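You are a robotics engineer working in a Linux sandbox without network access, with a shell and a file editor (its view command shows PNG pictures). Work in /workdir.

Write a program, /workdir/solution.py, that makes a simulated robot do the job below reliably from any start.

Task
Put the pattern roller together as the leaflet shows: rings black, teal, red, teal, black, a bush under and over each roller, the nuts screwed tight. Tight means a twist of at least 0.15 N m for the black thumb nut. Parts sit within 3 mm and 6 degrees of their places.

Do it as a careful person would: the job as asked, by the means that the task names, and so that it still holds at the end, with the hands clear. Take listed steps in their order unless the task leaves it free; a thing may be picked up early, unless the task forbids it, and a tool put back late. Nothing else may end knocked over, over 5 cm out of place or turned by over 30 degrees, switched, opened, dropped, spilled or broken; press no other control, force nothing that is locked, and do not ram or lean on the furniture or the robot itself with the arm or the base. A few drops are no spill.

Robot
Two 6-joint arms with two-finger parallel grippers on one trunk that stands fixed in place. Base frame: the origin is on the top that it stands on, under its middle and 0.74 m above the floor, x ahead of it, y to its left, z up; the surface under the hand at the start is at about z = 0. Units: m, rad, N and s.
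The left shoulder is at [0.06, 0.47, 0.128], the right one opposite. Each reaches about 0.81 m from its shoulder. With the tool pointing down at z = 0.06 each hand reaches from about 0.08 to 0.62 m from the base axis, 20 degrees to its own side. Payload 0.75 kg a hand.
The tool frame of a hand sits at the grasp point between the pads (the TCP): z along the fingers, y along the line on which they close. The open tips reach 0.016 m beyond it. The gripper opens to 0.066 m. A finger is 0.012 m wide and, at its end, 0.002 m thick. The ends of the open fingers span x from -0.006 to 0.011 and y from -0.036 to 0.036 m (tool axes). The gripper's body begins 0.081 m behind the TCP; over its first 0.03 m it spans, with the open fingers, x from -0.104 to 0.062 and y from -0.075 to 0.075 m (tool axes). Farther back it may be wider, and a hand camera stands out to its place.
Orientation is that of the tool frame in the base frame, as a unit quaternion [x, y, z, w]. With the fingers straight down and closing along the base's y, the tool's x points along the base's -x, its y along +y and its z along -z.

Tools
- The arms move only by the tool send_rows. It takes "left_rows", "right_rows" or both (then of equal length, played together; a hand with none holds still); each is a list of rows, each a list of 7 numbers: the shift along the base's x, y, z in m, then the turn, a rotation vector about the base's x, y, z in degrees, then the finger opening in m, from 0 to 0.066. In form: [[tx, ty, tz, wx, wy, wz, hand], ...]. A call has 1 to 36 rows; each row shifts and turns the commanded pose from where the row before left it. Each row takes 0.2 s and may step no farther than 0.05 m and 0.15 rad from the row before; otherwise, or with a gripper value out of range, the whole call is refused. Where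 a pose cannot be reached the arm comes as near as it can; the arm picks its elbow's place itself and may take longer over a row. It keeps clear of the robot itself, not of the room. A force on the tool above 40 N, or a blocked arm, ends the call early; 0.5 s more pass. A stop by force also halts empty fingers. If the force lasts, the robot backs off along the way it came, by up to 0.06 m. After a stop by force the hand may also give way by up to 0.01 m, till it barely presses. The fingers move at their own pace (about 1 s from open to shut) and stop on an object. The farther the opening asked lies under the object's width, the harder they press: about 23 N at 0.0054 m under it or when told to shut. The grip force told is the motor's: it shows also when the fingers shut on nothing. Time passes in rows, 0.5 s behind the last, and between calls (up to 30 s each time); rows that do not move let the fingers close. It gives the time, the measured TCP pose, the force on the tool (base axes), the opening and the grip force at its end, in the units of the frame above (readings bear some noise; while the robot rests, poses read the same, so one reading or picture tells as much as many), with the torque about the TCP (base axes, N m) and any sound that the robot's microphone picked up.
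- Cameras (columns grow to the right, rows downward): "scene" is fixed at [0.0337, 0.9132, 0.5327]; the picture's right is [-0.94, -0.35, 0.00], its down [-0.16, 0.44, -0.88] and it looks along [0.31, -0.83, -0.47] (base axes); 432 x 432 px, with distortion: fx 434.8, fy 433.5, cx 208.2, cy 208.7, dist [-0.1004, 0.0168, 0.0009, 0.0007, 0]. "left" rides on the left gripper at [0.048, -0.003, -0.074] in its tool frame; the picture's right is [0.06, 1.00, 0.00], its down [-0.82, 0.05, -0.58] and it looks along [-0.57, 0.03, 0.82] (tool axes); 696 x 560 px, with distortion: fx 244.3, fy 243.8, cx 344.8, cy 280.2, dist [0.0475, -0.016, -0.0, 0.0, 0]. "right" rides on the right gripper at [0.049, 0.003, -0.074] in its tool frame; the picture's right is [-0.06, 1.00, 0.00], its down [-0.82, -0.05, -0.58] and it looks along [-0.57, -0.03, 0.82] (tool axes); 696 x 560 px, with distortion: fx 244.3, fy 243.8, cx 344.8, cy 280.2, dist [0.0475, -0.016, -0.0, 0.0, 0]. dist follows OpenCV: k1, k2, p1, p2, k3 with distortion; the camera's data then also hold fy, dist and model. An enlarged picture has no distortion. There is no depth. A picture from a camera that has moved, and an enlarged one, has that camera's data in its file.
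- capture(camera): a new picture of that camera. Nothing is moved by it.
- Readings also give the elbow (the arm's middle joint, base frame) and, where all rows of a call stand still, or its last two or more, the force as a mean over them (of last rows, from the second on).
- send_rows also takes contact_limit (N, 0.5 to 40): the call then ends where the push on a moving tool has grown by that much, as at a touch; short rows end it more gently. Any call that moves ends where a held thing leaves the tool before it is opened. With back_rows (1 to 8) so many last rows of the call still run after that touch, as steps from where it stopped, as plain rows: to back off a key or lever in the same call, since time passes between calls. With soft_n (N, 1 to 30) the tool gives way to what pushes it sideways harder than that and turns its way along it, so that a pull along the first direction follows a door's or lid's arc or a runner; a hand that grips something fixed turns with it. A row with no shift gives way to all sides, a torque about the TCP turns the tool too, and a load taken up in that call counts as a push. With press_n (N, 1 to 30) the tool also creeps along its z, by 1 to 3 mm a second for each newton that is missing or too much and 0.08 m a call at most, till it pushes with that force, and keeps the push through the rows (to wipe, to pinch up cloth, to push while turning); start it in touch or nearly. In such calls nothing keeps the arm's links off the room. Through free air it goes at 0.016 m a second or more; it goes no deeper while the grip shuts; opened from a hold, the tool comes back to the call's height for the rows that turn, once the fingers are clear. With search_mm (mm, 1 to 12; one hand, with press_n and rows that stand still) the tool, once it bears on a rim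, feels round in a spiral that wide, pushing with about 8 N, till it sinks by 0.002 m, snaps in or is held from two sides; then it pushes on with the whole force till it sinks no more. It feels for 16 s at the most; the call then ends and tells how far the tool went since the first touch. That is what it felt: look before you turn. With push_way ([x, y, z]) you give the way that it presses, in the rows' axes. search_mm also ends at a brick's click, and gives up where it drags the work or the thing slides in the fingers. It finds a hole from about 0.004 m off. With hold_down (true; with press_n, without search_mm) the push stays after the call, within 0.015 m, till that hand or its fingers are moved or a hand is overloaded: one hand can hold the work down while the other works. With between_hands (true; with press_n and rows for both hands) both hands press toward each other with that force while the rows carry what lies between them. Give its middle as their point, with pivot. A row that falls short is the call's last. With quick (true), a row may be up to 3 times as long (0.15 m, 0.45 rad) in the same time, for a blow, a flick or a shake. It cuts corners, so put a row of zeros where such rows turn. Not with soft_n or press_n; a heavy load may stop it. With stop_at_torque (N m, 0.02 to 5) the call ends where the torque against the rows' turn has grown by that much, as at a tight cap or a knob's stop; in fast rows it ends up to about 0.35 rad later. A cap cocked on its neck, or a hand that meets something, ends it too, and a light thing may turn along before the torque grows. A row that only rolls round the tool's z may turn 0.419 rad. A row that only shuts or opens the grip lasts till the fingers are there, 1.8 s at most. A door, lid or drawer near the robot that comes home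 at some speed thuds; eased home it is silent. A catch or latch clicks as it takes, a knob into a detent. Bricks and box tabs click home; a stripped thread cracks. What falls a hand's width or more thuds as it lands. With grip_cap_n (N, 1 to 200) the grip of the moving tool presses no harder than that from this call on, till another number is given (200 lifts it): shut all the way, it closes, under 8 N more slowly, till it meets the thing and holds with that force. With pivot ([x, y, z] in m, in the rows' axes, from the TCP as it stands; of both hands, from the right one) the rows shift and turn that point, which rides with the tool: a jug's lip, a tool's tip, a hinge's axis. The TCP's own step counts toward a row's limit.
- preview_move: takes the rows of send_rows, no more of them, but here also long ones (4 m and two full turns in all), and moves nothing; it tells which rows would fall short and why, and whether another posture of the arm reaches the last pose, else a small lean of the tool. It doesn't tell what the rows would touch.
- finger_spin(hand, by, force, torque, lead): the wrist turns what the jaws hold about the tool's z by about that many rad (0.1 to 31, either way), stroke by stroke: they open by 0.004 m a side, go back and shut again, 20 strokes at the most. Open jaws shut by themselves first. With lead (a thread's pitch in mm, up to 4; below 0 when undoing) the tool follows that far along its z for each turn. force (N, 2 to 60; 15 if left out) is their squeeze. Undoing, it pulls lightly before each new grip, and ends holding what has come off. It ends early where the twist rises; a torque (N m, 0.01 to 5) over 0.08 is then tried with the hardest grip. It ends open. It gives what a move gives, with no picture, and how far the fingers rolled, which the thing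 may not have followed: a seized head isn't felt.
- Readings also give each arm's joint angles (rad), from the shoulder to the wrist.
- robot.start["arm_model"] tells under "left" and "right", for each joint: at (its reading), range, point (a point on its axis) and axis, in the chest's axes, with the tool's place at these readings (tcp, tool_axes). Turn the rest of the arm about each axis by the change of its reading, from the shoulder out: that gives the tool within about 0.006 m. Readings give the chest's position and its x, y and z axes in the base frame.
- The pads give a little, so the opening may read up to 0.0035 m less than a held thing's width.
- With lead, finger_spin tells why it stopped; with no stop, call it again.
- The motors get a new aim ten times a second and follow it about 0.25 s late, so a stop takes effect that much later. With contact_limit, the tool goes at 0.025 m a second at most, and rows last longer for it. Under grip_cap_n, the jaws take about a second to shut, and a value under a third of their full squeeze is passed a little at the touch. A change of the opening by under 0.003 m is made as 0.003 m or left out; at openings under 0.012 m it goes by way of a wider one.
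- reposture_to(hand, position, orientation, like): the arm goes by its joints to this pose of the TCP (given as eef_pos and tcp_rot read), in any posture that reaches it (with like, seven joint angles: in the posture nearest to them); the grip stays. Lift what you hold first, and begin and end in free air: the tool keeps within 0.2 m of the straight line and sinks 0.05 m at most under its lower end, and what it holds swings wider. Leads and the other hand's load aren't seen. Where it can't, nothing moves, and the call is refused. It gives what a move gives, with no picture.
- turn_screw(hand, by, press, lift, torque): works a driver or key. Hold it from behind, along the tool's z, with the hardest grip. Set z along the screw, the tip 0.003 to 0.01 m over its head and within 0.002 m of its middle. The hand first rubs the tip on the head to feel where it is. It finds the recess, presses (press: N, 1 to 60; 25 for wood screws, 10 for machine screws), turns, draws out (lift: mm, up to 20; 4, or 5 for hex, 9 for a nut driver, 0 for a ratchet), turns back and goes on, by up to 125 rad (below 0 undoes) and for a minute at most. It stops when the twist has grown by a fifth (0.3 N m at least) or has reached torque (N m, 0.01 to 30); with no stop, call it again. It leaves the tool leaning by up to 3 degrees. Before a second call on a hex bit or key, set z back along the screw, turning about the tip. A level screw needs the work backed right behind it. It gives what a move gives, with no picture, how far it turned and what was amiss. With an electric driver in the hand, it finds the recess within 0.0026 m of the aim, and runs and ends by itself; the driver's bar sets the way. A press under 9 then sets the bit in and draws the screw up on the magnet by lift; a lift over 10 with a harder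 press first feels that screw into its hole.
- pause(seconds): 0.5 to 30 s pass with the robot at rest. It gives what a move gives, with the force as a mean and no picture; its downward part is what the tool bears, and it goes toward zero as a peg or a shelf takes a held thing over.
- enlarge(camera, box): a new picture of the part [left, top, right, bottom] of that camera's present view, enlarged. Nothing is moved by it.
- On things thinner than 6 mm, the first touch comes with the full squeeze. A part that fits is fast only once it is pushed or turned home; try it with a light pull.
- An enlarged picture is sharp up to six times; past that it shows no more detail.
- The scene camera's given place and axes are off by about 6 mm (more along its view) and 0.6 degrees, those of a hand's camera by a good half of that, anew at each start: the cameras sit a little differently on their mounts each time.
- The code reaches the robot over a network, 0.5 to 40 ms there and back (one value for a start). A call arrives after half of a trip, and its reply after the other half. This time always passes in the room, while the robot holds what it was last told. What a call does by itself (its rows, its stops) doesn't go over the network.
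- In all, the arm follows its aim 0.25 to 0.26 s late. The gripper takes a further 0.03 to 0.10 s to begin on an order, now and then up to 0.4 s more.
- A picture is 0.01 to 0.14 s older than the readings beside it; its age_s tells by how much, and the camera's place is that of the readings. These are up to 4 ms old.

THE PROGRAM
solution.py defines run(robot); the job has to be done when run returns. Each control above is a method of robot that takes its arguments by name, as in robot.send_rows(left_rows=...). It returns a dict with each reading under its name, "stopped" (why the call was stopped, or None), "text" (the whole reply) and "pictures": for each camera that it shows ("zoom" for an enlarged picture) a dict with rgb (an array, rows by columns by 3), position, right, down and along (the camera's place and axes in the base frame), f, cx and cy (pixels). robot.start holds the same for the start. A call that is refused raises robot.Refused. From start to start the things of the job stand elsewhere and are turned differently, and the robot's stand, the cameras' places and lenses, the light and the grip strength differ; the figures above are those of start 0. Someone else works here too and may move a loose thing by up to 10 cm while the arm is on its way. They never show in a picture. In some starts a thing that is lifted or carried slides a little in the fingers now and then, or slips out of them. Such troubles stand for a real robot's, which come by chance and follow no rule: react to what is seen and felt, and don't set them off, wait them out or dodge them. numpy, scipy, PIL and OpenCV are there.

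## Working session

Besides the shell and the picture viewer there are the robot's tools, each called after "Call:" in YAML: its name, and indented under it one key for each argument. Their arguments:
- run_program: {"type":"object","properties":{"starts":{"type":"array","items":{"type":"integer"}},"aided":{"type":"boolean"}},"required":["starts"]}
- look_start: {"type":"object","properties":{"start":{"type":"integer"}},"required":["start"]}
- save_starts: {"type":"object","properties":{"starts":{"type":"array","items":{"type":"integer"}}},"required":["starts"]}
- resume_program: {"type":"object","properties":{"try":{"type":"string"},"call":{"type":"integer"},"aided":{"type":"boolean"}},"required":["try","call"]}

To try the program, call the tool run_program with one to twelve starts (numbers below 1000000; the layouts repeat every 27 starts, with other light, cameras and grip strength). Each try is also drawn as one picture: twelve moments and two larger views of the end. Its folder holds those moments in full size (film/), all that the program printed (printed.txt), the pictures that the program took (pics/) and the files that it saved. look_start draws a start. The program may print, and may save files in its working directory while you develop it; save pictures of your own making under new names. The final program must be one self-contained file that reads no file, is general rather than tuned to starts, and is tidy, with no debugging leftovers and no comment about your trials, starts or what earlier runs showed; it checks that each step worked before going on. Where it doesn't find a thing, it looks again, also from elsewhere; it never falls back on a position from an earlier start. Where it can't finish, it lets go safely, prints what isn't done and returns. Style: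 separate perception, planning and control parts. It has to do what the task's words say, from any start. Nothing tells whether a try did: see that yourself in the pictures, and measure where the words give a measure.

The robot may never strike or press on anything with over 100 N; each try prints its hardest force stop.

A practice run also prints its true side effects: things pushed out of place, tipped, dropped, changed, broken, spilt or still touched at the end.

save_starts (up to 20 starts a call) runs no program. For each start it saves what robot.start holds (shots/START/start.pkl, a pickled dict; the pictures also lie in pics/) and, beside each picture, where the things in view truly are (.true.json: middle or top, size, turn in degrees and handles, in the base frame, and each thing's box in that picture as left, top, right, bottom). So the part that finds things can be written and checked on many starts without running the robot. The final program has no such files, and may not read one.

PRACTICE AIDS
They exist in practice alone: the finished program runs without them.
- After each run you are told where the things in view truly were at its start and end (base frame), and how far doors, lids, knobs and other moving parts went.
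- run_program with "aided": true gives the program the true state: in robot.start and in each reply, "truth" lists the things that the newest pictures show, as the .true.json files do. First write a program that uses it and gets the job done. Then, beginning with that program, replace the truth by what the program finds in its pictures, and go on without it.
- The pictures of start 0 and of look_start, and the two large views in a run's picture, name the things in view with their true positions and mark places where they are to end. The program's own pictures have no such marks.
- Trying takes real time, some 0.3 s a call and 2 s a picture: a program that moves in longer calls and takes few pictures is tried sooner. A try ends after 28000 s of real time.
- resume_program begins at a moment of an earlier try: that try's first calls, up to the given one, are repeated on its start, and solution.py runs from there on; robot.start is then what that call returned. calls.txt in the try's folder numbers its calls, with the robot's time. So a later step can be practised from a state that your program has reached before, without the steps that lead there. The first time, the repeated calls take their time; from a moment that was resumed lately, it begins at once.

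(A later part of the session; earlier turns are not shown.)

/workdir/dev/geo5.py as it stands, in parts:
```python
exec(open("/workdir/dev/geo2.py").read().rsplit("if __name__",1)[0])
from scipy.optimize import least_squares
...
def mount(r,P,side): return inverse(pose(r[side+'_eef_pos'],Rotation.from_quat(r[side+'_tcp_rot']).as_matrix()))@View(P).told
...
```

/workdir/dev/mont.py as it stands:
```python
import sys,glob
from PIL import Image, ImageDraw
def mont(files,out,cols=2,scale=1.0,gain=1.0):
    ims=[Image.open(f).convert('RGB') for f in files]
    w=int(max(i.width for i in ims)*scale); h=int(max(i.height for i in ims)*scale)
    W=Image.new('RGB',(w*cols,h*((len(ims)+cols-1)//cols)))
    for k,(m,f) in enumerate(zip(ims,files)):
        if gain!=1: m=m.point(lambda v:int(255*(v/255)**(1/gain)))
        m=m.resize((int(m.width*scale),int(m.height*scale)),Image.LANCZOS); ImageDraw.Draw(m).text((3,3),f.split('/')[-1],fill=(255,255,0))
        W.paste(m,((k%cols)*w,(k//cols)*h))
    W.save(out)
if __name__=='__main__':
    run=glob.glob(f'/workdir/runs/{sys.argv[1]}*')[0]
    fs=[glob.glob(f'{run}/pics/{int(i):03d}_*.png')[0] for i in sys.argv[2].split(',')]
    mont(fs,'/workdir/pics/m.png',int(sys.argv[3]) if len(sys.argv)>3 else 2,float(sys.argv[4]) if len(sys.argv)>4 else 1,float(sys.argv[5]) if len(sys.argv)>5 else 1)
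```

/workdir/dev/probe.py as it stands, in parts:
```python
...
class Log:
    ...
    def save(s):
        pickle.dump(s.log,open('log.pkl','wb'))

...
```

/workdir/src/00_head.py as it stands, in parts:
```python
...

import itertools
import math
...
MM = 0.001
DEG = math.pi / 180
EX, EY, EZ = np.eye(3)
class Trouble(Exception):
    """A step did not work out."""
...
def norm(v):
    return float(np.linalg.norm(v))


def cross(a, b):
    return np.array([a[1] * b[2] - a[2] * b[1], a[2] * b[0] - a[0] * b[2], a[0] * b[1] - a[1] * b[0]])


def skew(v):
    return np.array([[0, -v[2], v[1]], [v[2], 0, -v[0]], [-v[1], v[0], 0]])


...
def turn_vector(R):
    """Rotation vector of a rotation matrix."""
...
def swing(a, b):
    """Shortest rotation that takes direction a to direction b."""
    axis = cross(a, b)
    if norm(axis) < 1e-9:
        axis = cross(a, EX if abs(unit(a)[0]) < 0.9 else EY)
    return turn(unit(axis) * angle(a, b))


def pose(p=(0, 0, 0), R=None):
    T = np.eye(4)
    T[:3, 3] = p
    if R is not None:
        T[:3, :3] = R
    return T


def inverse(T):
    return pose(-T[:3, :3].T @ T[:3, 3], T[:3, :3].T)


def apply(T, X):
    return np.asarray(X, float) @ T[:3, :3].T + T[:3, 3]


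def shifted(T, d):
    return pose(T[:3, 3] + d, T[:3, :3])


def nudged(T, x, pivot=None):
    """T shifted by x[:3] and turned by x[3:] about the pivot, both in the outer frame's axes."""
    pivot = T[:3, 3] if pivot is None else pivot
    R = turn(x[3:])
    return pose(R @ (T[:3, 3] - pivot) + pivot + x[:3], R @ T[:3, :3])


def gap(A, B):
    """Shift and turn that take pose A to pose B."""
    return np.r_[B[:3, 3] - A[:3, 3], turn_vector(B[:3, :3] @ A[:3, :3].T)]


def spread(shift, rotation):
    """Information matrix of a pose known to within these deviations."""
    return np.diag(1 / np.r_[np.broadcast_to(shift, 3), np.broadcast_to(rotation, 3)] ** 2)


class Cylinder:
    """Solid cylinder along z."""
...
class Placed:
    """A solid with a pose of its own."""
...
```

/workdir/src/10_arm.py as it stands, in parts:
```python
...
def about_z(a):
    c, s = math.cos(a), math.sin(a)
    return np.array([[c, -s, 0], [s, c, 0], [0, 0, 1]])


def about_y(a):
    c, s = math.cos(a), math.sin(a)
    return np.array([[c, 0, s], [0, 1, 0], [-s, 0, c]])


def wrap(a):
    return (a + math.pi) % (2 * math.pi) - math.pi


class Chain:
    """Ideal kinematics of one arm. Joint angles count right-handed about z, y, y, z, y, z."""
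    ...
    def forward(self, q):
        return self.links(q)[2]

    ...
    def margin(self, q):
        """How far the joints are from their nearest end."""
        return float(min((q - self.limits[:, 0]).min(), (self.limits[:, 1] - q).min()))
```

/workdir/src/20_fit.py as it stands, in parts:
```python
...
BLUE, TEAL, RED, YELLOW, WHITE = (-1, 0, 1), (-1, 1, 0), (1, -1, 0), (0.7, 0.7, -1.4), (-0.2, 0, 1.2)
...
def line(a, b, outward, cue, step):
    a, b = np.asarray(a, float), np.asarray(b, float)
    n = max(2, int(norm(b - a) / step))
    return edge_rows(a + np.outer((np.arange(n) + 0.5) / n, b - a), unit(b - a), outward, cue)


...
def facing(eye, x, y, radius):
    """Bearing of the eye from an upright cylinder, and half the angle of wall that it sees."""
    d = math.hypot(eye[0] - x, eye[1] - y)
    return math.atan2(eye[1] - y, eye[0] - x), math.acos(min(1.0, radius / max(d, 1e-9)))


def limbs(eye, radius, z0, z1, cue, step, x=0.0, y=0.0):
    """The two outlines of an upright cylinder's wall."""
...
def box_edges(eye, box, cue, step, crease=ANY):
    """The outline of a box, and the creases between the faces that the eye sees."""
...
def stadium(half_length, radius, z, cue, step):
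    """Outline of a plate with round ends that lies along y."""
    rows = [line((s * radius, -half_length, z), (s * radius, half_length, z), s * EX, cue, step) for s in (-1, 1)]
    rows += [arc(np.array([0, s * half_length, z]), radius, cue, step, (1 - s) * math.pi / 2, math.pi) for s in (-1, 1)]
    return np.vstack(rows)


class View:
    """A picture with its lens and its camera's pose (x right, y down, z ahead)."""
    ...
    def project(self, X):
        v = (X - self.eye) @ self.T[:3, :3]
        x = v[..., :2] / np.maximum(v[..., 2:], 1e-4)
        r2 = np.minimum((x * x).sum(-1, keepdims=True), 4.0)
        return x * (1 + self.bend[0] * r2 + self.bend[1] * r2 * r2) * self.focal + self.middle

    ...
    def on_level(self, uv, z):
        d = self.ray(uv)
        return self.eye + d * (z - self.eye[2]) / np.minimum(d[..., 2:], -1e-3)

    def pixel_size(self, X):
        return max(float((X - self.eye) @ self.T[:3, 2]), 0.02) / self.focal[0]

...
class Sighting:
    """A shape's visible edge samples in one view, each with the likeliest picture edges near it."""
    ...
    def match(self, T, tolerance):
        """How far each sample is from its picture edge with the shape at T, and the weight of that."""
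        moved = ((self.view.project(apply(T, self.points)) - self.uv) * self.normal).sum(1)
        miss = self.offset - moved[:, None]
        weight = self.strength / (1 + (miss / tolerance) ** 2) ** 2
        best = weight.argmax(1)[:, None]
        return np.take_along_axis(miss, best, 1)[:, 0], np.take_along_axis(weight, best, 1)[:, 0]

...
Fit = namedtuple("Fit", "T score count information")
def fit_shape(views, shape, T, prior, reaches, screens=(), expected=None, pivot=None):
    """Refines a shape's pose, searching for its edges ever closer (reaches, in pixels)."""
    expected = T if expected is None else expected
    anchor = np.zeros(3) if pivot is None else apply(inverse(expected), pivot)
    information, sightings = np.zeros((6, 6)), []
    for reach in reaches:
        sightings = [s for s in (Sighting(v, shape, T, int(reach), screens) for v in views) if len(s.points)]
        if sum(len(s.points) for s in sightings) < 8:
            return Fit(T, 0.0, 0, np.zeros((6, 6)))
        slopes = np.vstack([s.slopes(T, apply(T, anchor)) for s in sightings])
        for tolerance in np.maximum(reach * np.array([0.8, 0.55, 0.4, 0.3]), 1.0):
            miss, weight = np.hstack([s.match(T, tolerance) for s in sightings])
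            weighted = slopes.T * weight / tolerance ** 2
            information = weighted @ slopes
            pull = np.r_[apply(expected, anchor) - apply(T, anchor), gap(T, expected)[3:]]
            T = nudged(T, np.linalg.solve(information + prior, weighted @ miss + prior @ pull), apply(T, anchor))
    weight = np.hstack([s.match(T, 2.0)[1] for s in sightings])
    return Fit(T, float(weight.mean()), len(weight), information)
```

View /workdir/pics/m.png

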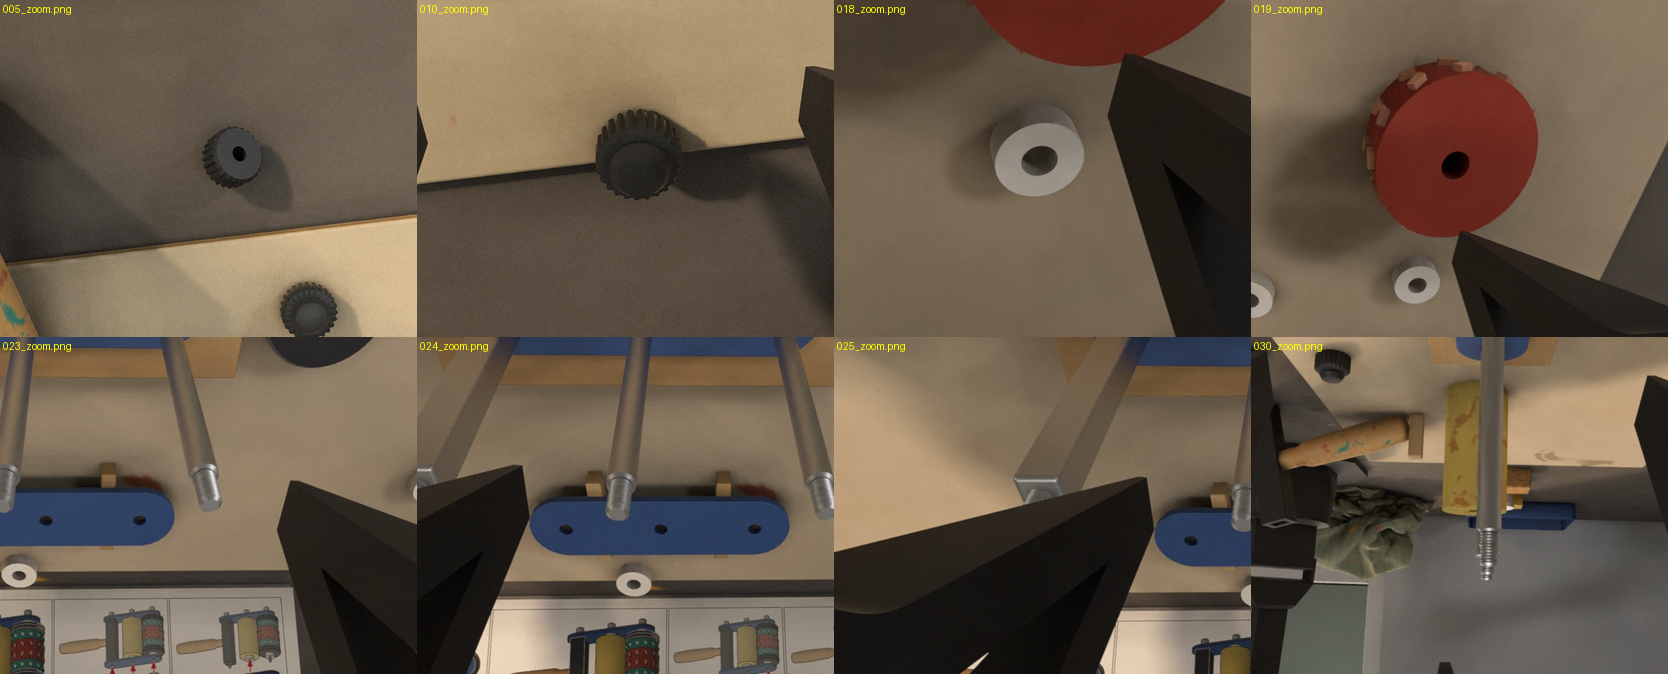

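```bash
cd /workdir; cat >> src/10_arm.py <<'E'

    def axes(self, q):
        """A point on each joint's axis, and the axes."""
        elbow, wrist, T = self.links(q)
        base = about_z(q[0])
        fore = base @ about_y(q[1] + q[2])
        points = np.array([self.shoulder, self.shoulder, elbow, wrist, wrist, wrist])
        return points, np.array([EZ, base[:, 1], base[:, 1], fore[:, 2], fore @ about_z(q[3])[:, 1], T[:3, 2]])


class Kinematics:
    """Where the tool truly is for given joint readings. It learns from measured camera poses."""

    DOUBT = np.r_[0.04, 0.03, 0.04, 0.05, 0.05, 0.09, 12 * MM, 12 * MM, 6 * MM, 0.012, 0.012, 0.03,
                  [1.5 * MM] * 3, [0.007] * 3]
    UNMODELLED = np.linalg.inv(spread(0.9 * MM, 0.003))
    LEAST_BEND, LEAST_PITCH, LEAST_MARGIN = 0.16, 0.3, 0.04

    def __init__(self, chain, mount):
        self.chain, self.mount = chain, mount
        self.restart(pose())

    def restart(self, stand):
        """Forgets what was learnt. stand is the robot's base in the world."""
        self.stand, self.samples = stand, []
        self.covariance = np.diag(self.DOUBT ** 2)
        self.set_errors(np.zeros(18))

    def set_errors(self, errors):
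        self.errors, self.offset = errors, errors[:6]
        self.base = nudged(self.stand, errors[6:12], apply(self.stand, self.chain.shoulder))
        self.tip = nudged(pose(), errors[12:])
        self.from_base, self.from_tip = inverse(self.base), inverse(self.tip)

    def tool(self, q):
        return self.base @ self.chain.forward(q + self.offset) @ self.tip

    def camera(self, q):
        return self.tool(q) @ self.mount

    def links(self, q):
        """The shoulder, the elbow, the wrist and the tool's pose."""
        elbow, wrist, T = self.chain.links(q + self.offset)
        return (*apply(self.base, [self.chain.shoulder, elbow, wrist]), self.base @ T @ self.tip)

    def solve(self, T):
        """Joint readings that put the tool at T; None where the arm can't work there."""
        q = self.chain.solve(self.from_base @ T @ self.from_tip)
        if q is None:
            return None
        q = wrap(q - self.offset)
        return q if self.ease(q) > 0 else None

    def ease(self, q):
        """How far a posture is from the joints' ends, a stretched elbow and a straight wrist."""
        bend = q[2] + min(self.offset[2], 0) - self.chain.lean
        return min(self.chain.margin(q) - self.LEAST_MARGIN, bend - self.LEAST_BEND, q[4] - self.LEAST_PITCH)

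    def slopes(self, q):
        """How the camera's pose changes with each error."""
        points, axes = self.chain.axes(q + self.offset)
        points, axes, T = apply(self.base, points), axes @ self.base[:3, :3].T, self.tool(q)
        eye, R = apply(T, self.mount[:3, 3]), T[:3, :3]
        J = np.zeros((6, 18))
        J[:3, :6], J[3:, :6] = np.cross(axes, eye - points).T, axes.T
        J[:, 6:12] = np.eye(6)
        J[:3, 9:12] = -skew(eye - points[0])
        J[:3, 12:15], J[:3, 15:], J[3:, 15:] = R, -skew(eye - T[:3, 3]) @ R, R
        return J

    def doubt(self, q):
        """Covariance of the camera's pose."""
        J = self.slopes(q)
        return J @ self.covariance @ J.T + self.UNMODELLED

    def learn(self, q, camera, information):
        weight = np.linalg.inv(np.linalg.inv(information + spread(0.05, 0.3)) + self.UNMODELLED)
        self.samples.append((q, camera, weight))
        for _ in range(3 if len(self.samples) < 8 else 1):
            H = np.diag(self.DOUBT ** -2.0)
            pull = -H @ self.errors
            for at, seen, W in self.samples:
                J, miss = self.slopes(at), gap(self.camera(at), seen)
                if len(self.samples) > 5:
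                    W = W / (1 + miss @ W @ miss / 25)
                H, pull = H + J.T @ W @ J, pull + J.T @ W @ miss
            self.covariance = np.linalg.inv(H)
            self.set_errors(self.errors + self.covariance @ pull)
E
python3 - <<'E'
import pickle,numpy as np
s=pickle.load(open('/workdir/shots/2/start.pkl','rb'))
print({k:v for k,v in s['pictures']['left'].items() if k!='rgb'})
L=pickle.load(open('/workdir/runs/011_start2/log.pkl','rb'))
for l in L:
    if l[0]=='enlarge': print(l[1],l[3]); break
E
python3 dev/mont.py 011 21,24,27,47 2 1 1.6
```

```text
{'position': array([0.2158, 0.1163, 0.3749]), 'right': array([-0.0555,  0.9983,  0.0183]), 'down': array([0.8224, 0.0353, 0.5678]), 'along': array([ 0.5662,  0.0466, -0.823 ]), 'f': 244.3, 'cx': 344.8, 'cy': 280.2, 'fy': 243.8, 'dist': array([ 0.0475, -0.016 , -0.    ,  0.    ,  0.    ]), 'model': 'radial', 'age_s': 0.036}
{'camera': 'right', 'box': [167, 99, 515, 379]} {'zoom': {'position': array([ 0.2381, -0.0629,  0.254 ]), 'right': array([0.9909, 0.1324, 0.0221]), 'down': array([ 0.0544, -0.5466,  0.8356]), 'along': array([ 0.1227, -0.8268, -0.5489]), 'f': 497.1, 'cx': 355.3, 'cy': 361.9, 'age_s': 0.05}}
```

View /workdir/pics/m.png

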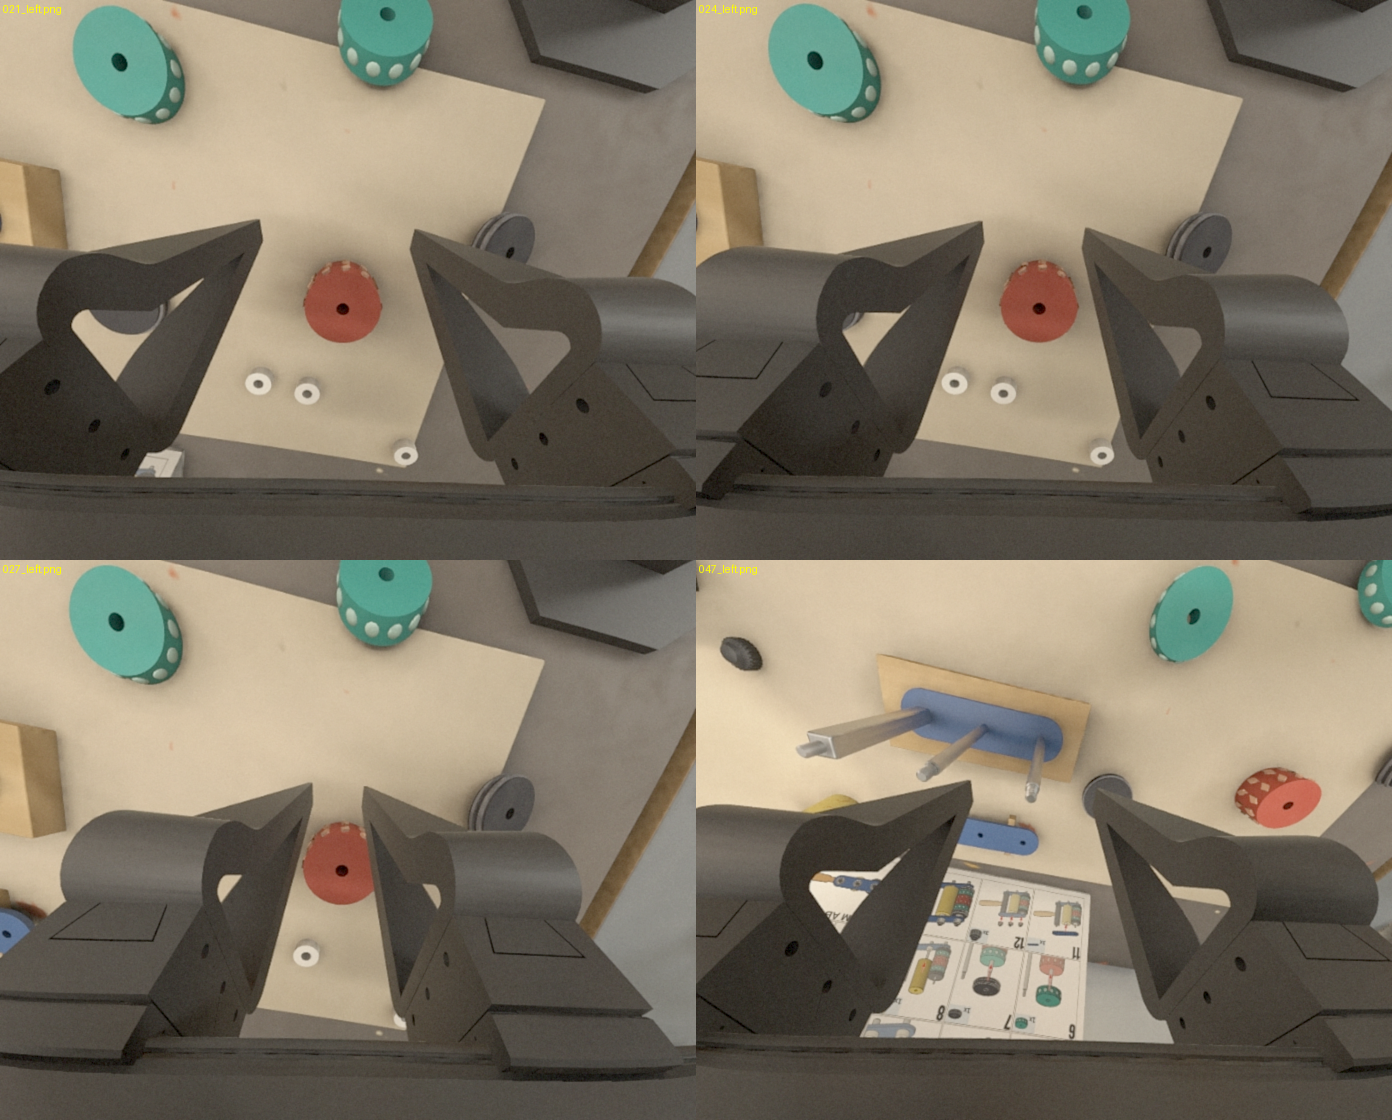

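```bash
cd /workdir; cat > src/25_shapes.py <<'E'


# ======================================================================================
# Perception: what the things look like
# ======================================================================================
# The world frame has its origin on the table under the cage's middle rod, with y toward the end rod.

PITCH = 53 * MM
BOARD_TOP, JIG_TOP, CAGE_FLOOR, SHOULDER, TIP = 14 * MM, 34 * MM, 39 * MM, 154 * MM, 168 * MM
END_ROD, MIDDLE_ROD, POST = PITCH, 0.0, -PITCH
BOARD = Box((-0.145, -0.44, 0), (0.185, 0.40, BOARD_TOP))
JIG = Box((-0.036, -0.09, BOARD_TOP), (0.036, 0.09, JIG_TOP))
SQUARE_POST = Box((-6 * MM, POST - 6 * MM, CAGE_FLOOR), (6 * MM, POST + 6 * MM, SHOULDER))
RODS = [Cylinder(4 * MM, CAGE_FLOOR, SHOULDER, 0, y) for y in (END_ROD, MIDDLE_ROD)]
STUDS = [Cylinder(3 * MM, SHOULDER, TIP, 0, y) for y in (END_ROD, MIDDLE_ROD, POST)]


def slab_outline(eye, z0, z1, cue, step):
    """Outline of a side plate that lies between two levels."""
    near, far = (z1, z0) if eye[2] > (z0 + z1) / 2 else (z0, z1)
    rows = stadium(PITCH, 20 * MM, near, cue, step)
    rows[((eye - rows[:, :3]) * rows[:, 6:9]).sum(1) > 0, 2] = far
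    return rows


class Bench:
    """The board with the jig and the cage in it."""

    spacing, contrast = 7, 0.1
    solids = [JIG, SQUARE_POST, *RODS]

    def __init__(self, board=True, cage=True):
        self.board, self.cage = board, cage

    def edges(self, eye, step):
        rows = [slab_outline(eye, JIG_TOP, CAGE_FLOOR, BLUE, 0.7 * step)]
        if self.board:
            corners = [BOARD.centre + BOARD.half * (x, y, 1) for x, y in ((-1, -1), (1, -1), (1, 1), (-1, 1))]
            rows += [line(corners[i - 1], corners[i], out, LIGHT, 1.5 * step) for i, out in enumerate((-EX, -EY, EX, EY))]
        if self.cage:
            rows += [box_edges(eye, JIG, YELLOW, step, None), box_edges(eye, SQUARE_POST, ANY, step, None)]
            rows += [limbs(eye, 4 * MM, CAGE_FLOOR, SHOULDER, ANY, step, 0, y) for y in (END_ROD, MIDDLE_ROD)]
        return np.vstack(rows)


class Fingers:
    """The two fingers in the tool frame. Their corners are given as x, y beyond the pad, z in mm."""

    spacing, contrast, solids = 5, 0.15, []
    TIP_NEAR, TIP_FAR, TIP_OUT = (8.15, -0.1, 16), (-1.74, -0.1, 16), (8.15, 1.6, 16)
    ROOT_FAR, ROOT_OUT = (-20.7, 5.17, -35), (16.1, 19.7, -25)
    BLADE = [TIP_NEAR, TIP_FAR, TIP_OUT, ROOT_OUT, ROOT_FAR, (-28, 7, -55), (16, 7, -45)]
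    BASE = [ROOT_OUT, (19, 31, -36), (27, 33, -46), (28, 42, -66), (28, 7, -66), (-28, 7, -55), (-28, 7, -78), (-28, 42, -78)]

    def __init__(self, opening):
        self.opening = opening

    def corners(self, corners, side):
        return (np.array(corners) * MM + EY * self.opening / 2) * (1, side, 1)

    def edges(self, eye, step):
        rows = []
        for side in (-1, 1):
            near, far, out, root_far, root_out = self.corners(
                [self.TIP_NEAR, self.TIP_FAR, self.TIP_OUT, self.ROOT_FAR, self.ROOT_OUT], side)
            rows += [line(0.9 * near + 0.1 * far, 0.9 * far + 0.1 * near, -side * EY, DARK, 1 * MM),
                     line(0.97 * far + 0.03 * root_far, root_far, -side * EY, DARK, 1.8 * MM),
                     line(0.95 * out + 0.05 * root_out, root_out, EX, DARK, 1.5 * MM)]
        return np.vstack(rows)

    def mask(self, view, tool):
        """Marks what the hand hides in a picture of its own camera."""
        rail = np.array([(x, y, z) for x in (-0.03, 0.033) for y in (-0.078, 0.078) for z in (-0.077, -0.11)])
        bodies = [self.corners(body, side) for body in (self.BLADE, self.BASE) for side in (-1, 1)]
        for corners in bodies + [rail]:
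            mix = np.linspace(0, 1, 9)[:, None, None, None]
            X = apply(tool, (mix * corners[:, None] + (1 - mix) * corners[None]).reshape(-1, 3))
            X = X[(X - view.eye) @ view.T[:3, 2] > 4 * MM]
            if len(X) > 2:
                outline = cv2.convexHull(np.clip(view.project(X), -4000, 4000).astype(np.int32))
                cv2.fillConvexPoly(view.free, outline, 0)
        view.free = cv2.erode(view.free, np.ones((3 + 2 * int(view.focal[0] / 160),) * 2, np.uint8))


class Turned:
    """A round part with a bore along z, made of steps (radius, bottom, top) about its middle."""

    spacing = 4

    def __init__(self, name, steps, bore, cue, contrast=0.1, relief=0.0, blind=False):
        self.name, self.bore, self.cue, self.contrast, self.blind = name, bore * MM, cue, contrast, blind
        self.steps = np.array(steps) * MM
        self.relief = relief * MM
        self.radius, self.height = self.steps[:, 0].max() + self.relief, np.ptp(self.steps[:, 1:])
        self.solids = [Cylinder(*step) for step in self.steps]
        self.hull = [Cylinder(r + self.relief, z0, z1) for r, z0, z1 in self.steps]

    def edges(self, eye, step):
        rows = []
        for radius, z0, z1 in self.steps:
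            bearing, half = facing(eye, 0, 0, radius)
            if not self.relief:
                rows.append(limbs(eye, radius, z0, z1, self.cue, step))
            for z, way in ((z0, -1), (z1, 1)):
                if (eye[2] - z) * way > 0:
                    rows.append(arc(z * EZ, radius, self.cue, step, bearing + half, 2 * math.pi - 2 * half))
                    rows.append(arc(z * EZ, radius, ANY, step, bearing - half, 2 * half))
                elif half > 0.05:
                    rim = arc(z * EZ, radius, self.cue, step * (2 if self.relief else 1), bearing - half, 2 * half)
                    rim[:, 8] = way
                    rows.append(rim)
        for way in (-1,) if self.blind else (-1, 1):
            if eye[2] * way > self.height / 2:
                rows.append(arc(way * self.height / 2 * EZ, self.bore, DARK, step / 2))
        return np.vstack(rows)


def ring(name, height, cue, contrast=0.1):
    return Turned(name, [(25, -height / 2, height / 2)], 4.5, cue, contrast, relief=2)


BUSH = Turned("white bush", [(11, -4.5, 4.5)], 4.5, WHITE)
BLACK_RING, TEAL_RING, RED_RING = ring("black ring", 13, DARK), ring("teal ring", 17, TEAL), ring("red ring", 36, RED)
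FOAM = Turned("foam roller", [(24, -48, 48)], 4.5, YELLOW)
NUT = Turned("thumb nut", [(12, -10, 3), (8, 3, 10)], 3.2, DARK, blind=True)


class SidePlate:
    name, spacing, contrast, height, bore = "side plate", 5, 0.1, 5 * MM, 3.3 * MM
    solids = hull = [Box((-0.02, -PITCH, -height / 2), (0.02, PITCH, height / 2)),
                     Cylinder(0.02, -height / 2, height / 2, 0, PITCH), Cylinder(0.02, -height / 2, height / 2, 0, -PITCH)]

    def edges(self, eye, step):
        face = math.copysign(self.height / 2, eye[2])
        holes = [arc(np.array([0, y, face]), self.bore, ANY, step / 2) for y in (-PITCH, 0, PITCH)]
        return np.vstack([slab_outline(eye, -self.height / 2, self.height / 2, BLUE, step), *holes])


PLATE = SidePlate()
E
cat > src/50_control.py <<'E'


# ======================================================================================
# Control: one arm with its gripper and camera
# ======================================================================================

WIDE_OPEN = 0.066
DOWN = np.diag([-1.0, 1.0, -1.0])


class Link:
    """The robot, with its newest readings."""

    def __init__(self, robot):
        self.robot, self.readings = robot, dict(robot.start)

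    def call(self, name, **arguments):
        try:
            reply = getattr(self.robot, name)(**arguments)
        except self.robot.Refused as refusal:
            raise Trouble(f"{name} was refused: {refusal}")
        self.readings.update({key: value for key, value in reply.items() if key != "pictures"})
        return reply


class Hand:
    def __init__(self, link, side):
        self.link, self.side = link, side
        start = link.robot.start
        self.chain = Chain(start["arm_model"][side], np.array(start["chest position"]))
        self.told_mount = inverse(self.told) @ View(start["pictures"][side]).told
        self.model = Kinematics(self.chain, self.told_mount)
        self.aim, self.opening = self.told, WIDE_OPEN
        self.lens = View(start["pictures"][side])

    def reading(self, name):
        return self.link.readings[f"{self.side}_{name}"]

    @property
    def told(self):
        return pose(self.reading("eef_pos"), Rotation.from_quat(self.reading("tcp_rot")).as_matrix())

    @property
    def width(self):
        return self.reading("width")

    def joints_at(self, told):
        read = np.array(self.reading("joint angles"))[MOVING_JOINTS] * self.chain.signs
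        q = self.chain.solve(told, read)
        return q if q is not None and np.abs(q - read).max() < 0.15 else read

    @property
    def q(self):
        return self.joints_at(self.told)

    @property
    def tool(self):
        return self.model.tool(self.q)

    @property
    def lag(self):
        """How far the joints' aims lie from the joints."""
        return self.joints_at(self.aim) - self.q

    def send(self, postures, opening=None, **options):
        """Plays one row for each posture, more where a step is long. Tells whether it ran to its end."""
        self.opening = self.opening if opening is None else float(np.clip(opening, 0, WIDE_OPEN))
        steps, aim = [], self.aim
        for q in postures:
            target = aim if q is None else self.chain.forward(q)
            step = gap(aim, target)
            count = 1 + int(max(norm(step[:3]) / 0.049, norm(step[3:]) / 0.148))
            steps += [step / count] * count
            aim = target
        for first in range(0, len(steps), 36):
            batch = steps[first:first + 36]
            rows = [[*map(float, step[:3]), *map(float, step[3:] / DEG), self.opening] for step in batch]
            reply = self.link.call("send_rows", **{f"{self.side}_rows": rows}, **options)
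            if reply["stopped"] or any("out of reach" in key for key in reply):
                self.aim = self.told
                return False
            for step in batch:
                self.aim = nudged(self.aim, step)
        return True

    def grip(self, opening, **options):
        self.send([None], opening, **options)
        return self.width

    def rest(self, rows=1):
        self.send([None] * rows)

    def straight(self, start, end, step):
        """Postures along a straight way between two tool poses."""
        way = gap(start, end)
        count = 1 + int(max(norm(way[:3]), 0.3 * norm(way[3:])) / step)
        postures = [self.model.solve(nudged(start, way * (i + 1) / count)) for i in range(count)]
        if any(q is None for q in postures):
            raise Trouble(f"the {self.side} hand can't reach there")
        return postures

    def look(self, target=None, span=None):
        """A picture: the whole one, or one enlarged to show this span around the target."""
        zoom = 1.0
        if span is not None:
            self.lens.T = self.model.camera(self.q)
            zoom = min(6.0, self.lens.size[1] * self.lens.pixel_size(target) / span)
        if zoom < 1.2:
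            picture = self.link.call("capture", camera=self.side)["pictures"][self.side]
        else:
            half = self.lens.size / zoom / 2
            middle = np.clip(self.lens.project(target), half, self.lens.size - half)
            box = [int(v) for v in (*(middle - half), *(middle + half))]
            picture = self.link.call("enlarge", camera=self.side, box=box)["pictures"]["zoom"]
        return self.view_of(picture)

    def view_of(self, picture):
        view = View(picture)
        view.hand, view.opening = self, self.width
        view.q = self.joints_at(view.told @ inverse(self.told_mount))
        view.T = self.model.camera(view.q)
        Fingers(view.opening).mask(view, self.model.tool(view.q))
        return view
E
cat > /tmp/a.py <<'E'
import sys,glob,pickle,json
for f in ('00_head','10_arm','20_fit','25_shapes'): exec(open(f'/workdir/src/{f}.py').read())
from PIL import Image
def loadpic(path):
    P=json.load(open(path[:-4]+'.json')); P['rgb']=np.array(Image.open(path).convert('RGB')); return P
d='runs/011_start2/pics/'
L=pickle.load(open('runs/011_start2/log.pkl','rb')); r=L[0][2]
M=inverse(pose(r['left_eef_pos'],Rotation.from_quat(r['left_tcp_rot']).as_matrix()))@View(loadpic(d+'000_left.png')).told
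v=View(loadpic(d+'021_left.png'),M); f=fit_shape([v],Fingers(.066),pose(),spread(.006,.004),[30,15,6,3],pivot=v.eye); M=inverse(f.T)@M; print(f.score)
ims=[]
for k,w in {'021_left':.066,'027_left':.0221,'025_zoom':.0439}.items():
    v=View(loadpic(d+k+'.png'),M); Fingers(w).mask(v,pose()); im=(255*(v.rgb/255)**.6).astype(np.uint8); im[v.free==0,0]+=50; ims.append(im[:560])
Image.fromarray(np.hstack(ims)).resize((1566,420)).save('pics/m.png')
E
python3 /tmp/a.py
```

```text
0.834919771374055
```

View /workdir/pics/m.png

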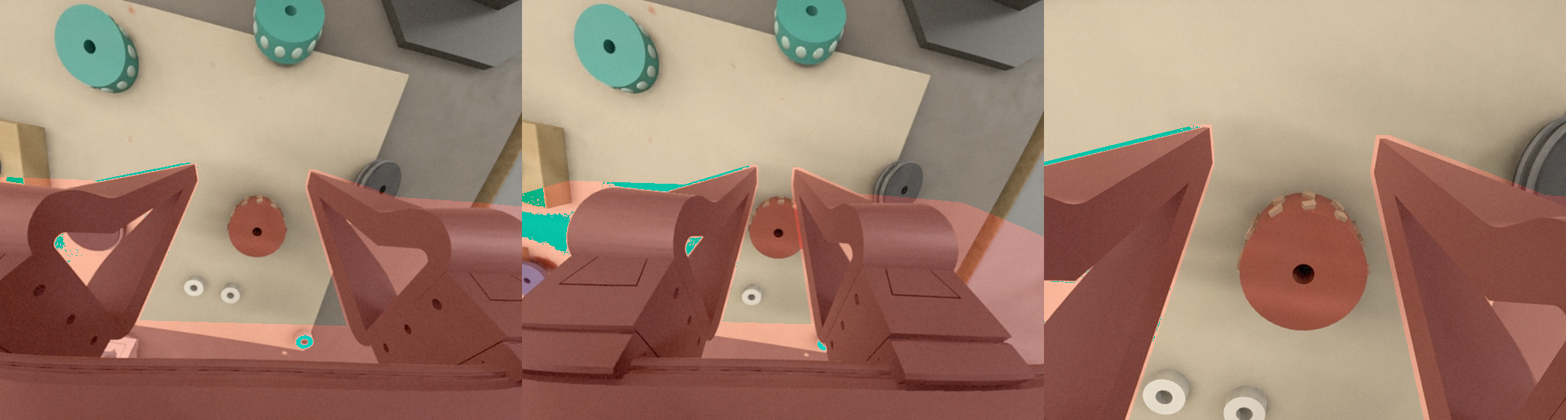

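```bash
cd /workdir; sed -i 's/for z in (-0.077, -0.11)\]/for z in (-0.080, -0.11)]/' src/25_shapes.py
cat > src/30_sight.py <<'E'


# ======================================================================================
# Perception: where the cameras are
# ======================================================================================

def patches(view, mask, level, least=6):
    """The connected patches of a mask, each as its pixels and their places on a level."""
    count, labels, stats, _ = cv2.connectedComponentsWithStats(mask.astype(np.uint8) & view.free)
    for label in range(1, count):
        x, y, width, height, area = stats[label]
        if area >= least:
            uv = np.argwhere(labels[y:y + height, x:x + width] == label)[:, ::-1] + (x, y)
            yield uv, view.on_level(uv[::1 + len(uv) // 600], level)


def extent(X):
    """Middle, long direction, length and width of points on a level."""
    (x, y), (a, b), turned = cv2.minAreaRect((X[:, :2] / MM).astype(np.float32))
    bearing = turned * DEG + (0 if a > b else math.pi / 2)
    return np.array([x * MM, y * MM, X[0, 2]]), bearing, max(a, b) * MM, min(a, b) * MM


def plate_guesses(view, level):
    """Poses of the blue patches that could be side plates."""
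    blue = cv2.morphologyEx((view.log @ np.float32(BLUE) > 0.33).astype(np.uint8), cv2.MORPH_CLOSE, np.ones((7, 7)))
    for _, X in patches(view, blue, level, 100):
        middle, bearing, length, width = extent(X)
        if 0.09 < length < 0.2 and 0.025 < width < 0.07:
            yield pose(middle, about_z(wrap(2 * (bearing - math.pi / 2)) / 2))


def reaches_for(view, covariance, place):
    """Search widths in pixels, from what this doubt about a pose calls for down to a few."""
    blur = math.sqrt(np.trace(covariance[:3, :3])) / view.pixel_size(place)
    blur += math.sqrt(np.trace(covariance[3:, 3:])) * view.focal[0]
    return [r for r in (40, 24, 13, 7) if r < 2.2 * blur] + [4, 3]


def fit_bench(view, T, covariance, screens=()):
    prior, reaches = np.linalg.inv(covariance), reaches_for(view, covariance, T[:3, 3])
    coarse = fit_shape([view], Bench(cage=False), T, prior, [r for r in reaches if r > 7], screens, pivot=view.eye)
    return fit_shape([view], Bench(), coarse.T, prior, [r for r in reaches if r <= 7], screens, T, view.eye)


def find_bench(view):
    """The bench's pose in a view whose own pose is only roughly known, or None."""
    fits = [fit_bench(view, shifted(guess, -CAGE_FLOOR * EZ) @ pose(R=about_z(flip)), np.linalg.inv(spread(0.015, 0.05)))
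            for guess in plate_guesses(view, CAGE_FLOOR) for flip in (0, math.pi)]
    best = max(fits, key=lambda fit: fit.score * min(fit.count, 150), default=None)
    return best if best and best.score > 0.5 and best.count > 80 else None


def register(view, screens=()):
    """Corrects a hand view's pose by the bench that it shows, and teaches that to the arm's model."""
    model = view.hand.model
    view.T = model.camera(view.q)
    fit = fit_bench(view, pose(), 2 * model.doubt(view.q), screens)
    if (fit.score < 0.5 or fit.count < 30) and len(model.samples) < 4:
        fit = find_bench(view) or fit
    if fit.score < 0.5 or fit.count < 30:
        return False
    view.T = inverse(fit.T) @ view.T
    model.learn(view.q, view.T, 2 * fit.information)
    return True


def find_mount(views, told_mount):
    """The camera's pose in the tool frame, from where the fingers show in its pictures; or None."""
    mounts = []
    for view in views:
        local = copy.copy(view)
        local.T, local.free = told_mount, np.ones_like(view.free)
        fit = fit_shape([local], Fingers(view.opening), pose(), spread(6 * MM, 0.004), [30, 15, 6, 3], pivot=local.eye)
        if fit.score > 0.6:
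            mounts.append(gap(told_mount, inverse(fit.T) @ told_mount))
    return nudged(told_mount, np.median(mounts, axis=0)) if mounts else None
E
sed -i 's/^import itertools/import copy\nimport itertools/' src/00_head.py
python3 - <<'E'
p='/workdir/src/20_fit.py'; s=open(p).read()
s=s.replace("""    weight = np.hstack([s.match(T, 2.0)[1] for s in sightings])
""","""    if not sightings:
        return Fit(T, 0.0, 0, information)
    weight = np.hstack([s.match(T, 2.0)[1] for s in sightings])
""")
open(p,'w').write(s)
E
cat >> src/50_control.py <<'E'

    def slide(self, T, step=8 * MM, **options):
        """Goes straight to T, with the joints' aims leading as they do now."""
        lag = self.lag
        return self.send([q + lag for q in self.straight(self.tool, T, step)] + [None], **options)

    def settle(self, T, tolerance, way=-EZ, point=(0, 0, 0), tries=6):
        """Comes to rest at T along the way given, so that friction holds every joint back alike each time.
        Returns how far off the tool's point has stayed, across that way."""
        q = self.straight(T, T, 1)[0]
        change = q - self.straight(T, shifted(T, -4 * MM * way), 1)[0]
        signs = np.where(np.abs(change) > 4e-4, np.sign(change), np.sign(q - self.q + 1e-9))
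        lag = signs * self.FRICTION + self.droop
        for attempt in range(tries):
            self.send([q + lag - signs * self.RUN_UP * share for share in (1, 1, 0.5, 0)] + [None])
            miss = apply(self.tool, point) - apply(T, point)
            across = norm(miss - (miss @ way) * way)
            print("   settle", miss * 1e3, (self.q - q) * 1e3)
            if across < tolerance and abs(miss @ way) < 2 * MM + tolerance:
                break
            lag = lag + (q - self.q) * (1.0 if attempt == 0 else 0.6)
        self.droop += 0.5 * (self.lag - signs * self.FRICTION - self.droop)
        return across
E
python3 - <<'E'
p='/workdir/src/50_control.py'; s=open(p).read()
s=s.replace("""class Hand:
""","""class Hand:
    FRICTION = np.array([0.004, 0.012, 0.006, 0.003, 0.006, 0.004])
    RUN_UP = np.array([0.016, 0.025, 0.025, 0.03, 0.035, 0.04])

""").replace("""        self.aim, self.opening = self.told, WIDE_OPEN
""","""        self.aim, self.opening = self.told, WIDE_OPEN
        self.droop = np.array([0, 0, -0.011, 0, 0, 0])
""")
open(p,'w').write(s)
E
cat > dev/lab.py <<'E'
import sys,glob,time,pickle,json
for _f in sorted(glob.glob('/workdir/src/[0-5]*.py')): exec(compile(open(_f).read(),_f,'exec'))
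from probe import Log,tool
from PIL import Image
np.set_printoptions(precision=1,suppress=True,linewidth=170)
def draw(v,shape,T,img=None,screens=(),reach=3):
    img=(255*(v.rgb/255)**.7).astype(np.uint8) if img is None else img
    s=Sighting(v,shape,T,reach,screens)
    if len(s.points):
        m,w=s.match(T,2.0)
        for u,ww in zip(s.uv,w): cv2.circle(img,tuple(np.round(u*16).astype(int)),16,(0,255,0) if ww>0.3 else (255,0,255),-1,cv2.LINE_AA,4)
    return img
N=[0]
def show(tag,v,*things):
    img=None
    for sh,T in things: img=draw(v,sh,T,img)
    N[0]+=1; Image.fromarray(v.rgb if img is None else img).save(f'v{N[0]:03d}_{tag}.jpg',quality=92)
def go(h,T,opening=None):
    q0,q1=h.q,h.straight(T,T,1)[0]; n=1+int(max(np.abs(q1-q0).max()/.12,norm(T[:3,3]-h.tool[:3,3])/.04))
    return h.send([q0+(q1-q0)*(i+1)/n for i in range(n)]+[None],opening)
def calibrate(h):
    s=1 if h.side=='left' else -1
    go(h,pose([.33,.16*s,.24],tool(0,0)))
    v=h.look(); m=find_mount([v,h.lens0],h.told_mount); h.model.mount=m; v=h.view_of(v.pic)
    f=find_bench(v); print(h.side,'mount',gap(h.told_mount,m)*1e3,'bench',f.score,f.count,f.T[:3,3]*1e3)
    h.model.restart(inverse(pose(f.T[:3,3]*(1,1,0),about_z(math.atan2(f.T[1,0],f.T[0,0])))))
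    vs=[v]; print(register(v))
    for p,y,pt in(([-.05,.14,.24],-40,0),([.02,.16,.22],40,-10),([-.02,.25,.24],0,10),([-.03,.06,.22],-90,15),([.08,.2,.2],90,-10),([0,.12,.21],0,-15)):
        go(h,pose(np.array(p)*[1,s,1]-[0,.04*(s<0)*2,0],tool(y*s,pt))); v=h.look(); T=v.T; ok=register(v); vs.append(v)
        print(ok,gap(T,v.T)*1e3); show('cal',v,(Bench(),pose()))
    print(h.model.errors*1e3)
_vo=Hand.view_of
def _view_of(s,pic):
    v=_vo(s,pic); v.pic=pic; return v
Hand.view_of=_view_of
class Lab:
    def __init__(s,robot):
        s.L=Log(robot); s.link=Link(s.L); s.l=Hand(s.link,'left'); s.r=Hand(s.link,'right')
        for h in(s.l,s.r): h.lens0=h.view_of(robot.start['pictures'][h.side])
        s.known=[]; s.update(robot.start)
    def update(s,r): s.known=r.get('truth',[])
    def truth(s,name,near=None):
        T=[t for t in s.link.readings.get('truth',[]) if name in t['name']]
        for t in T: t['w']=np.array(t['centre'])-[.33,.04,0]
        return sorted(T,key=lambda t:0 if near is None else norm(t['w']-near))
    def dump(s):
        pickle.dump({h.side:(h.model,h.told_mount,h.droop,h.aim,h.opening) for h in(s.l,s.r)},open('state.pkl','wb'))
def lab(f):
    def run(robot):
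        sys.stdout=open('out.txt','w',buffering=1); X=Lab(robot)
        try: f(X)
        except Exception:
            import traceback; traceback.print_exc(file=sys.stdout)
        finally:
            X.L.save(); X.dump(); sys.stdout.close(); sys.stdout=sys.__stdout__
    return run
def say(h,tag,ref=None):
    T=h.tool; print(tag,'t',h.link.readings['time_s'],'p',(T[:3,3]-(0 if ref is None else ref[:3,3]))*1e3,'F',h.reading('wrist_force'),'M',h.reading('torque'),'w %.1f'%(h.width*1e3),'grip',h.reading('finger_force'),'lagz %.1f'%((h.aim[2,3]-h.told[2,3])*1e3),h.link.readings['stopped'] or '')
def sight(h,shape,T,span,prior=spread(.01,.15),reaches=(30,15,7,4,3),tag='part'):
    v=h.look(T[:3,3],span); f=fit_shape([v],shape,T,prior,reaches); show(tag,v,(shape,f.T)); 
    print(' ',tag,'%.2f %d'%(f.score,f.count),f.T[:3,3]*1e3,'axis',f.T[:3,2]/DEG); return f.T,v
def pick(X,h,shape,name,near,yaw=0,pitch=0,depth=None,cap=None):
    R=tool(yaw,pitch); h.look(); P=pose(near)
    go(h,pose(P[:3,3]+[0,0,.2],R)); v=h.look(); register(v)
    t=X.truth(name,near)[0]; P=pose(t['w']); depth=depth or min(shape.height-.002,.014)
    G=pose(P[:3,3]+EZ*(shape.height/2-depth)-R@[.003,0,.016],R)
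    H=shifted(G,-R[:,2]*.045); go(h,H,min(.066,shape.radius*2+.02)); register(h.look())
    P,v=sight(h,shape,P,shape.radius*2+.04); print('  truth',t['w']*1e3)
    G=pose(P[:3,3]+EZ*(shape.height/2-depth)-R@[.003,0,.016],R)
    h.settle(shifted(G,-R[:,2]*.025),.001,R[:,2]); h.slide(G); say(h,'down',G)
    h.grip(0,**({} if cap is None else dict(grip_cap_n=cap))); say(h,'shut',G); I=inverse(h.tool)@P; I[1,3]=0
    h.send(h.straight(h.tool,shifted(h.tool,EZ*.06),.015)+[None]); say(h,'lifted',G)
    return I
def inhand(h,shape,I,span=None):
    v=h.look(apply(h.tool,I[:3,3]),span or shape.radius*2+.02); T=h.model.tool(v.q)
    f=fit_shape([v],shape,T@I,spread(.003,.1),[24,12,6,4,3]); show('held',v,(shape,f.T)); I=inverse(T)@f.T
    print('  held %.2f %d'%(f.score,f.count),I[:3,3]*1e3,'axis',I[:3,2]/DEG); return I
def upright(h,I,foot,shape,R):
    "tool pose with the held part's underside centre at foot"
    a=R@I[:3,2]; sg=np.sign(a[2]); R=swing(a*sg,EZ)@R; pt=apply(I,[0,0,-sg*shape.height/2])
    return pose(foot-R@pt,R),pt
def cage_error(h,screens,y):
    v=h.look(np.array([0,y,.12]),.2); f=fit_shape([v],Bench(),pose(),spread(.002,.006),[9,5,3,3],screens,pivot=v.eye); show('cage',v,(Bench(),f.T))
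    e=apply(f.T,[0,y,TIP])-[0,y,TIP]; print('  cage %.2f %d'%(f.score,f.count),e*1e3,turn_vector(f.T[:3,:3])/DEG); return e
E
cat > solution.py <<'E'
import sys; sys.path.insert(0,'/workdir/dev')
from lab import *
@lab
def run(X):
    l,r=X.l,X.r
    go(r,pose([.25,-.4,.28],tool()))
    calibrate(l)
    for shape,name,near in((BUSH,'bush',[.106,.243,.019]),(TEAL_RING,'teal',[-.103,.146,.023])):
        I=pick(X,l,shape,name,np.array(near)); I=inhand(l,shape,I)
        foot=np.array([0,END_ROD,TIP+.006]); T,pt=upright(l,I,foot,shape,tool())
        go(l,pose(l.tool[:3,3]*[1,1,0]+[0,0,.22],tool())); go(l,shifted(T,EZ*.02))
        for mode,off in(('plain',0),('plain',1),('plain',2.5),('search',0),('search',1.2),('search',3)):
            print('==',name,mode,off)
            I=inhand(l,shape,I); e=cage_error(l,[Placed(s,l.tool@I) for s in shape.hull],END_ROD)
            T,pt=upright(l,I,foot+e+[0,off*MM,0],shape,tool()); l.settle(T,.0005,point=pt); say(l,'over',T)
            if mode=='plain':
                for dz in(4,8,12,16,20,24,28,32):
                    l.send([l.model.solve(shifted(T,-EZ*dz*MM))+(lag if dz>4 else (lag:=l.lag)),None]); say(l,' dz%d'%dz,T)
            else:
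                l.slide(shifted(T,-EZ*.004))
                for k in range(2):
                    ok=l.send([None]*2,press_n=6,search_mm=4,push_way=[0,0,-1]); say(l,' search',T); print(X.link.readings['text'][:500].replace('\n',' ') if k==0 and off==0 else '')
                    l.aim=l.told
            I=inhand(l,shape,I)
            l.send(l.straight(l.tool,shifted(T,EZ*.015),.01)+[None]); say(l,'up',T)
        I=inhand(l,shape,I); e=cage_error(l,[Placed(s,l.tool@I) for s in shape.hull],END_ROD)
        T,pt=upright(l,I,foot+e,shape,tool()); l.settle(T,.0005,point=pt); l.slide(shifted(T,-EZ*.045)); say(l,'deep',T)
        l.grip(l.width+.01); l.rest(3); print(X.link.readings['text'][-300:]); l.slide(shifted(T,EZ*.03)); show('after',l.look()); print(X.truth(name,foot)[0])
        go(l,pose([0,.2,.22],tool()),.066)
E
cat > dev/mv.py <<'E'
import sys,glob; sys.path.insert(0,'/workdir/dev')
from mont import mont
run=sorted(glob.glob(f'/workdir/runs/{sys.argv[1]}*'))[0]
fs=[glob.glob(f'{run}/v{int(i):03d}_*')[0] for i in sys.argv[2].split(',')]
mont(fs,'/workdir/pics/m.png',int(sys.argv[3]) if len(sys.argv)>3 else 3,float(sys.argv[4]) if len(sys.argv)>4 else .7,float(sys.argv[5]) if len(sys.argv)>5 else 1)
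E
cd dev && python3 -c "import lab"
```

```text
(no output)
```

Call:
run_program:
  starts: [2]
  aided: true

```text
start 2: the program ran to its end; ended at 420 s after 236 calls; force stops 1, the hardest at 40 N; side effects: roller cage tipped; picture: runs/013_start2/film.png
truly, at the start (base frame, m): white bush middle [0.448, -0.064, 0.019], turned -67.0 degrees; white bush middle [0.436, 0.283, 0.019], turned 14.0 degrees; white bush middle [0.488, 0.43, 0.019], turned -170.0 degrees; white bush middle [0.438, 0.326, 0.019], turned -4.0 degrees; foam feed roller middle [0.469, -0.128, 0.062], turned -15.0 degrees; black stripe ring middle [0.283, 0.448, 0.018], turned -113.0 degrees; teal dot ring middle [0.227, 0.186, 0.023], turned 163.0 degrees; red leaf ring middle [0.341, 0.338, 0.032], turned -113.0 degrees; teal dot ring middle [0.176, 0.328, 0.019], turned -152.0 degrees; black stripe ring middle [0.38, 0.177, 0.021], turned 161.0 degrees; roller handle middle [0.265, -0.277, 0.07], turned -90.0 degrees; blue side plate middle [0.455, 0.04, 0.029], turned -90.0 degrees; black thumb nut middle [0.452, -0.396, 0.024], turned 47.0 degrees; black thumb nut middle [0.318, -0.176, 0.024], turned 2.0 degrees; black thumb nut middle [0.209, -0.29, 0.024], turned -119.0 degrees; roller cage middle [0.33, 0.04, 0.094], turned -90.0 degrees
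truly, at the end (base frame, m): white bush middle [0.448, -0.064, 0.019], turned -67.0 degrees; white bush middle [0.371, 0.092, 0.054], turned 140.0 degrees; white bush middle [0.488, 0.43, 0.019], turned -170.0 degrees; white bush middle [0.438, 0.326, 0.019], turned -4.0 degrees; foam feed roller middle [0.469, -0.128, 0.062], turned -15.0 degrees; black stripe ring middle [0.283, 0.449, 0.017], turned -112.0 degrees; teal dot ring middle [0.384, 0.093, 0.052], turned 62.0 degrees; red leaf ring middle [0.341, 0.338, 0.032], turned -113.0 degrees; teal dot ring middle [0.175, 0.328, 0.019], turned -153.0 degrees; black stripe ring middle [0.38, 0.177, 0.021], turned 161.0 degrees; roller handle middle [0.265, -0.277, 0.07], turned -90.0 degrees; blue side plate middle [0.46, 0.042, 0.029], turned -89.0 degrees; black thumb nut middle [0.452, -0.396, 0.024], turned 47.0 degrees; black thumb nut middle [0.318, -0.176, 0.024], turned 2.0 degrees; black thumb nut middle [0.209, -0.29, 0.024], turned -119.0 degrees; roller cage middle [0.418, 0.04, 0.047], turned -90.0 degrees
```

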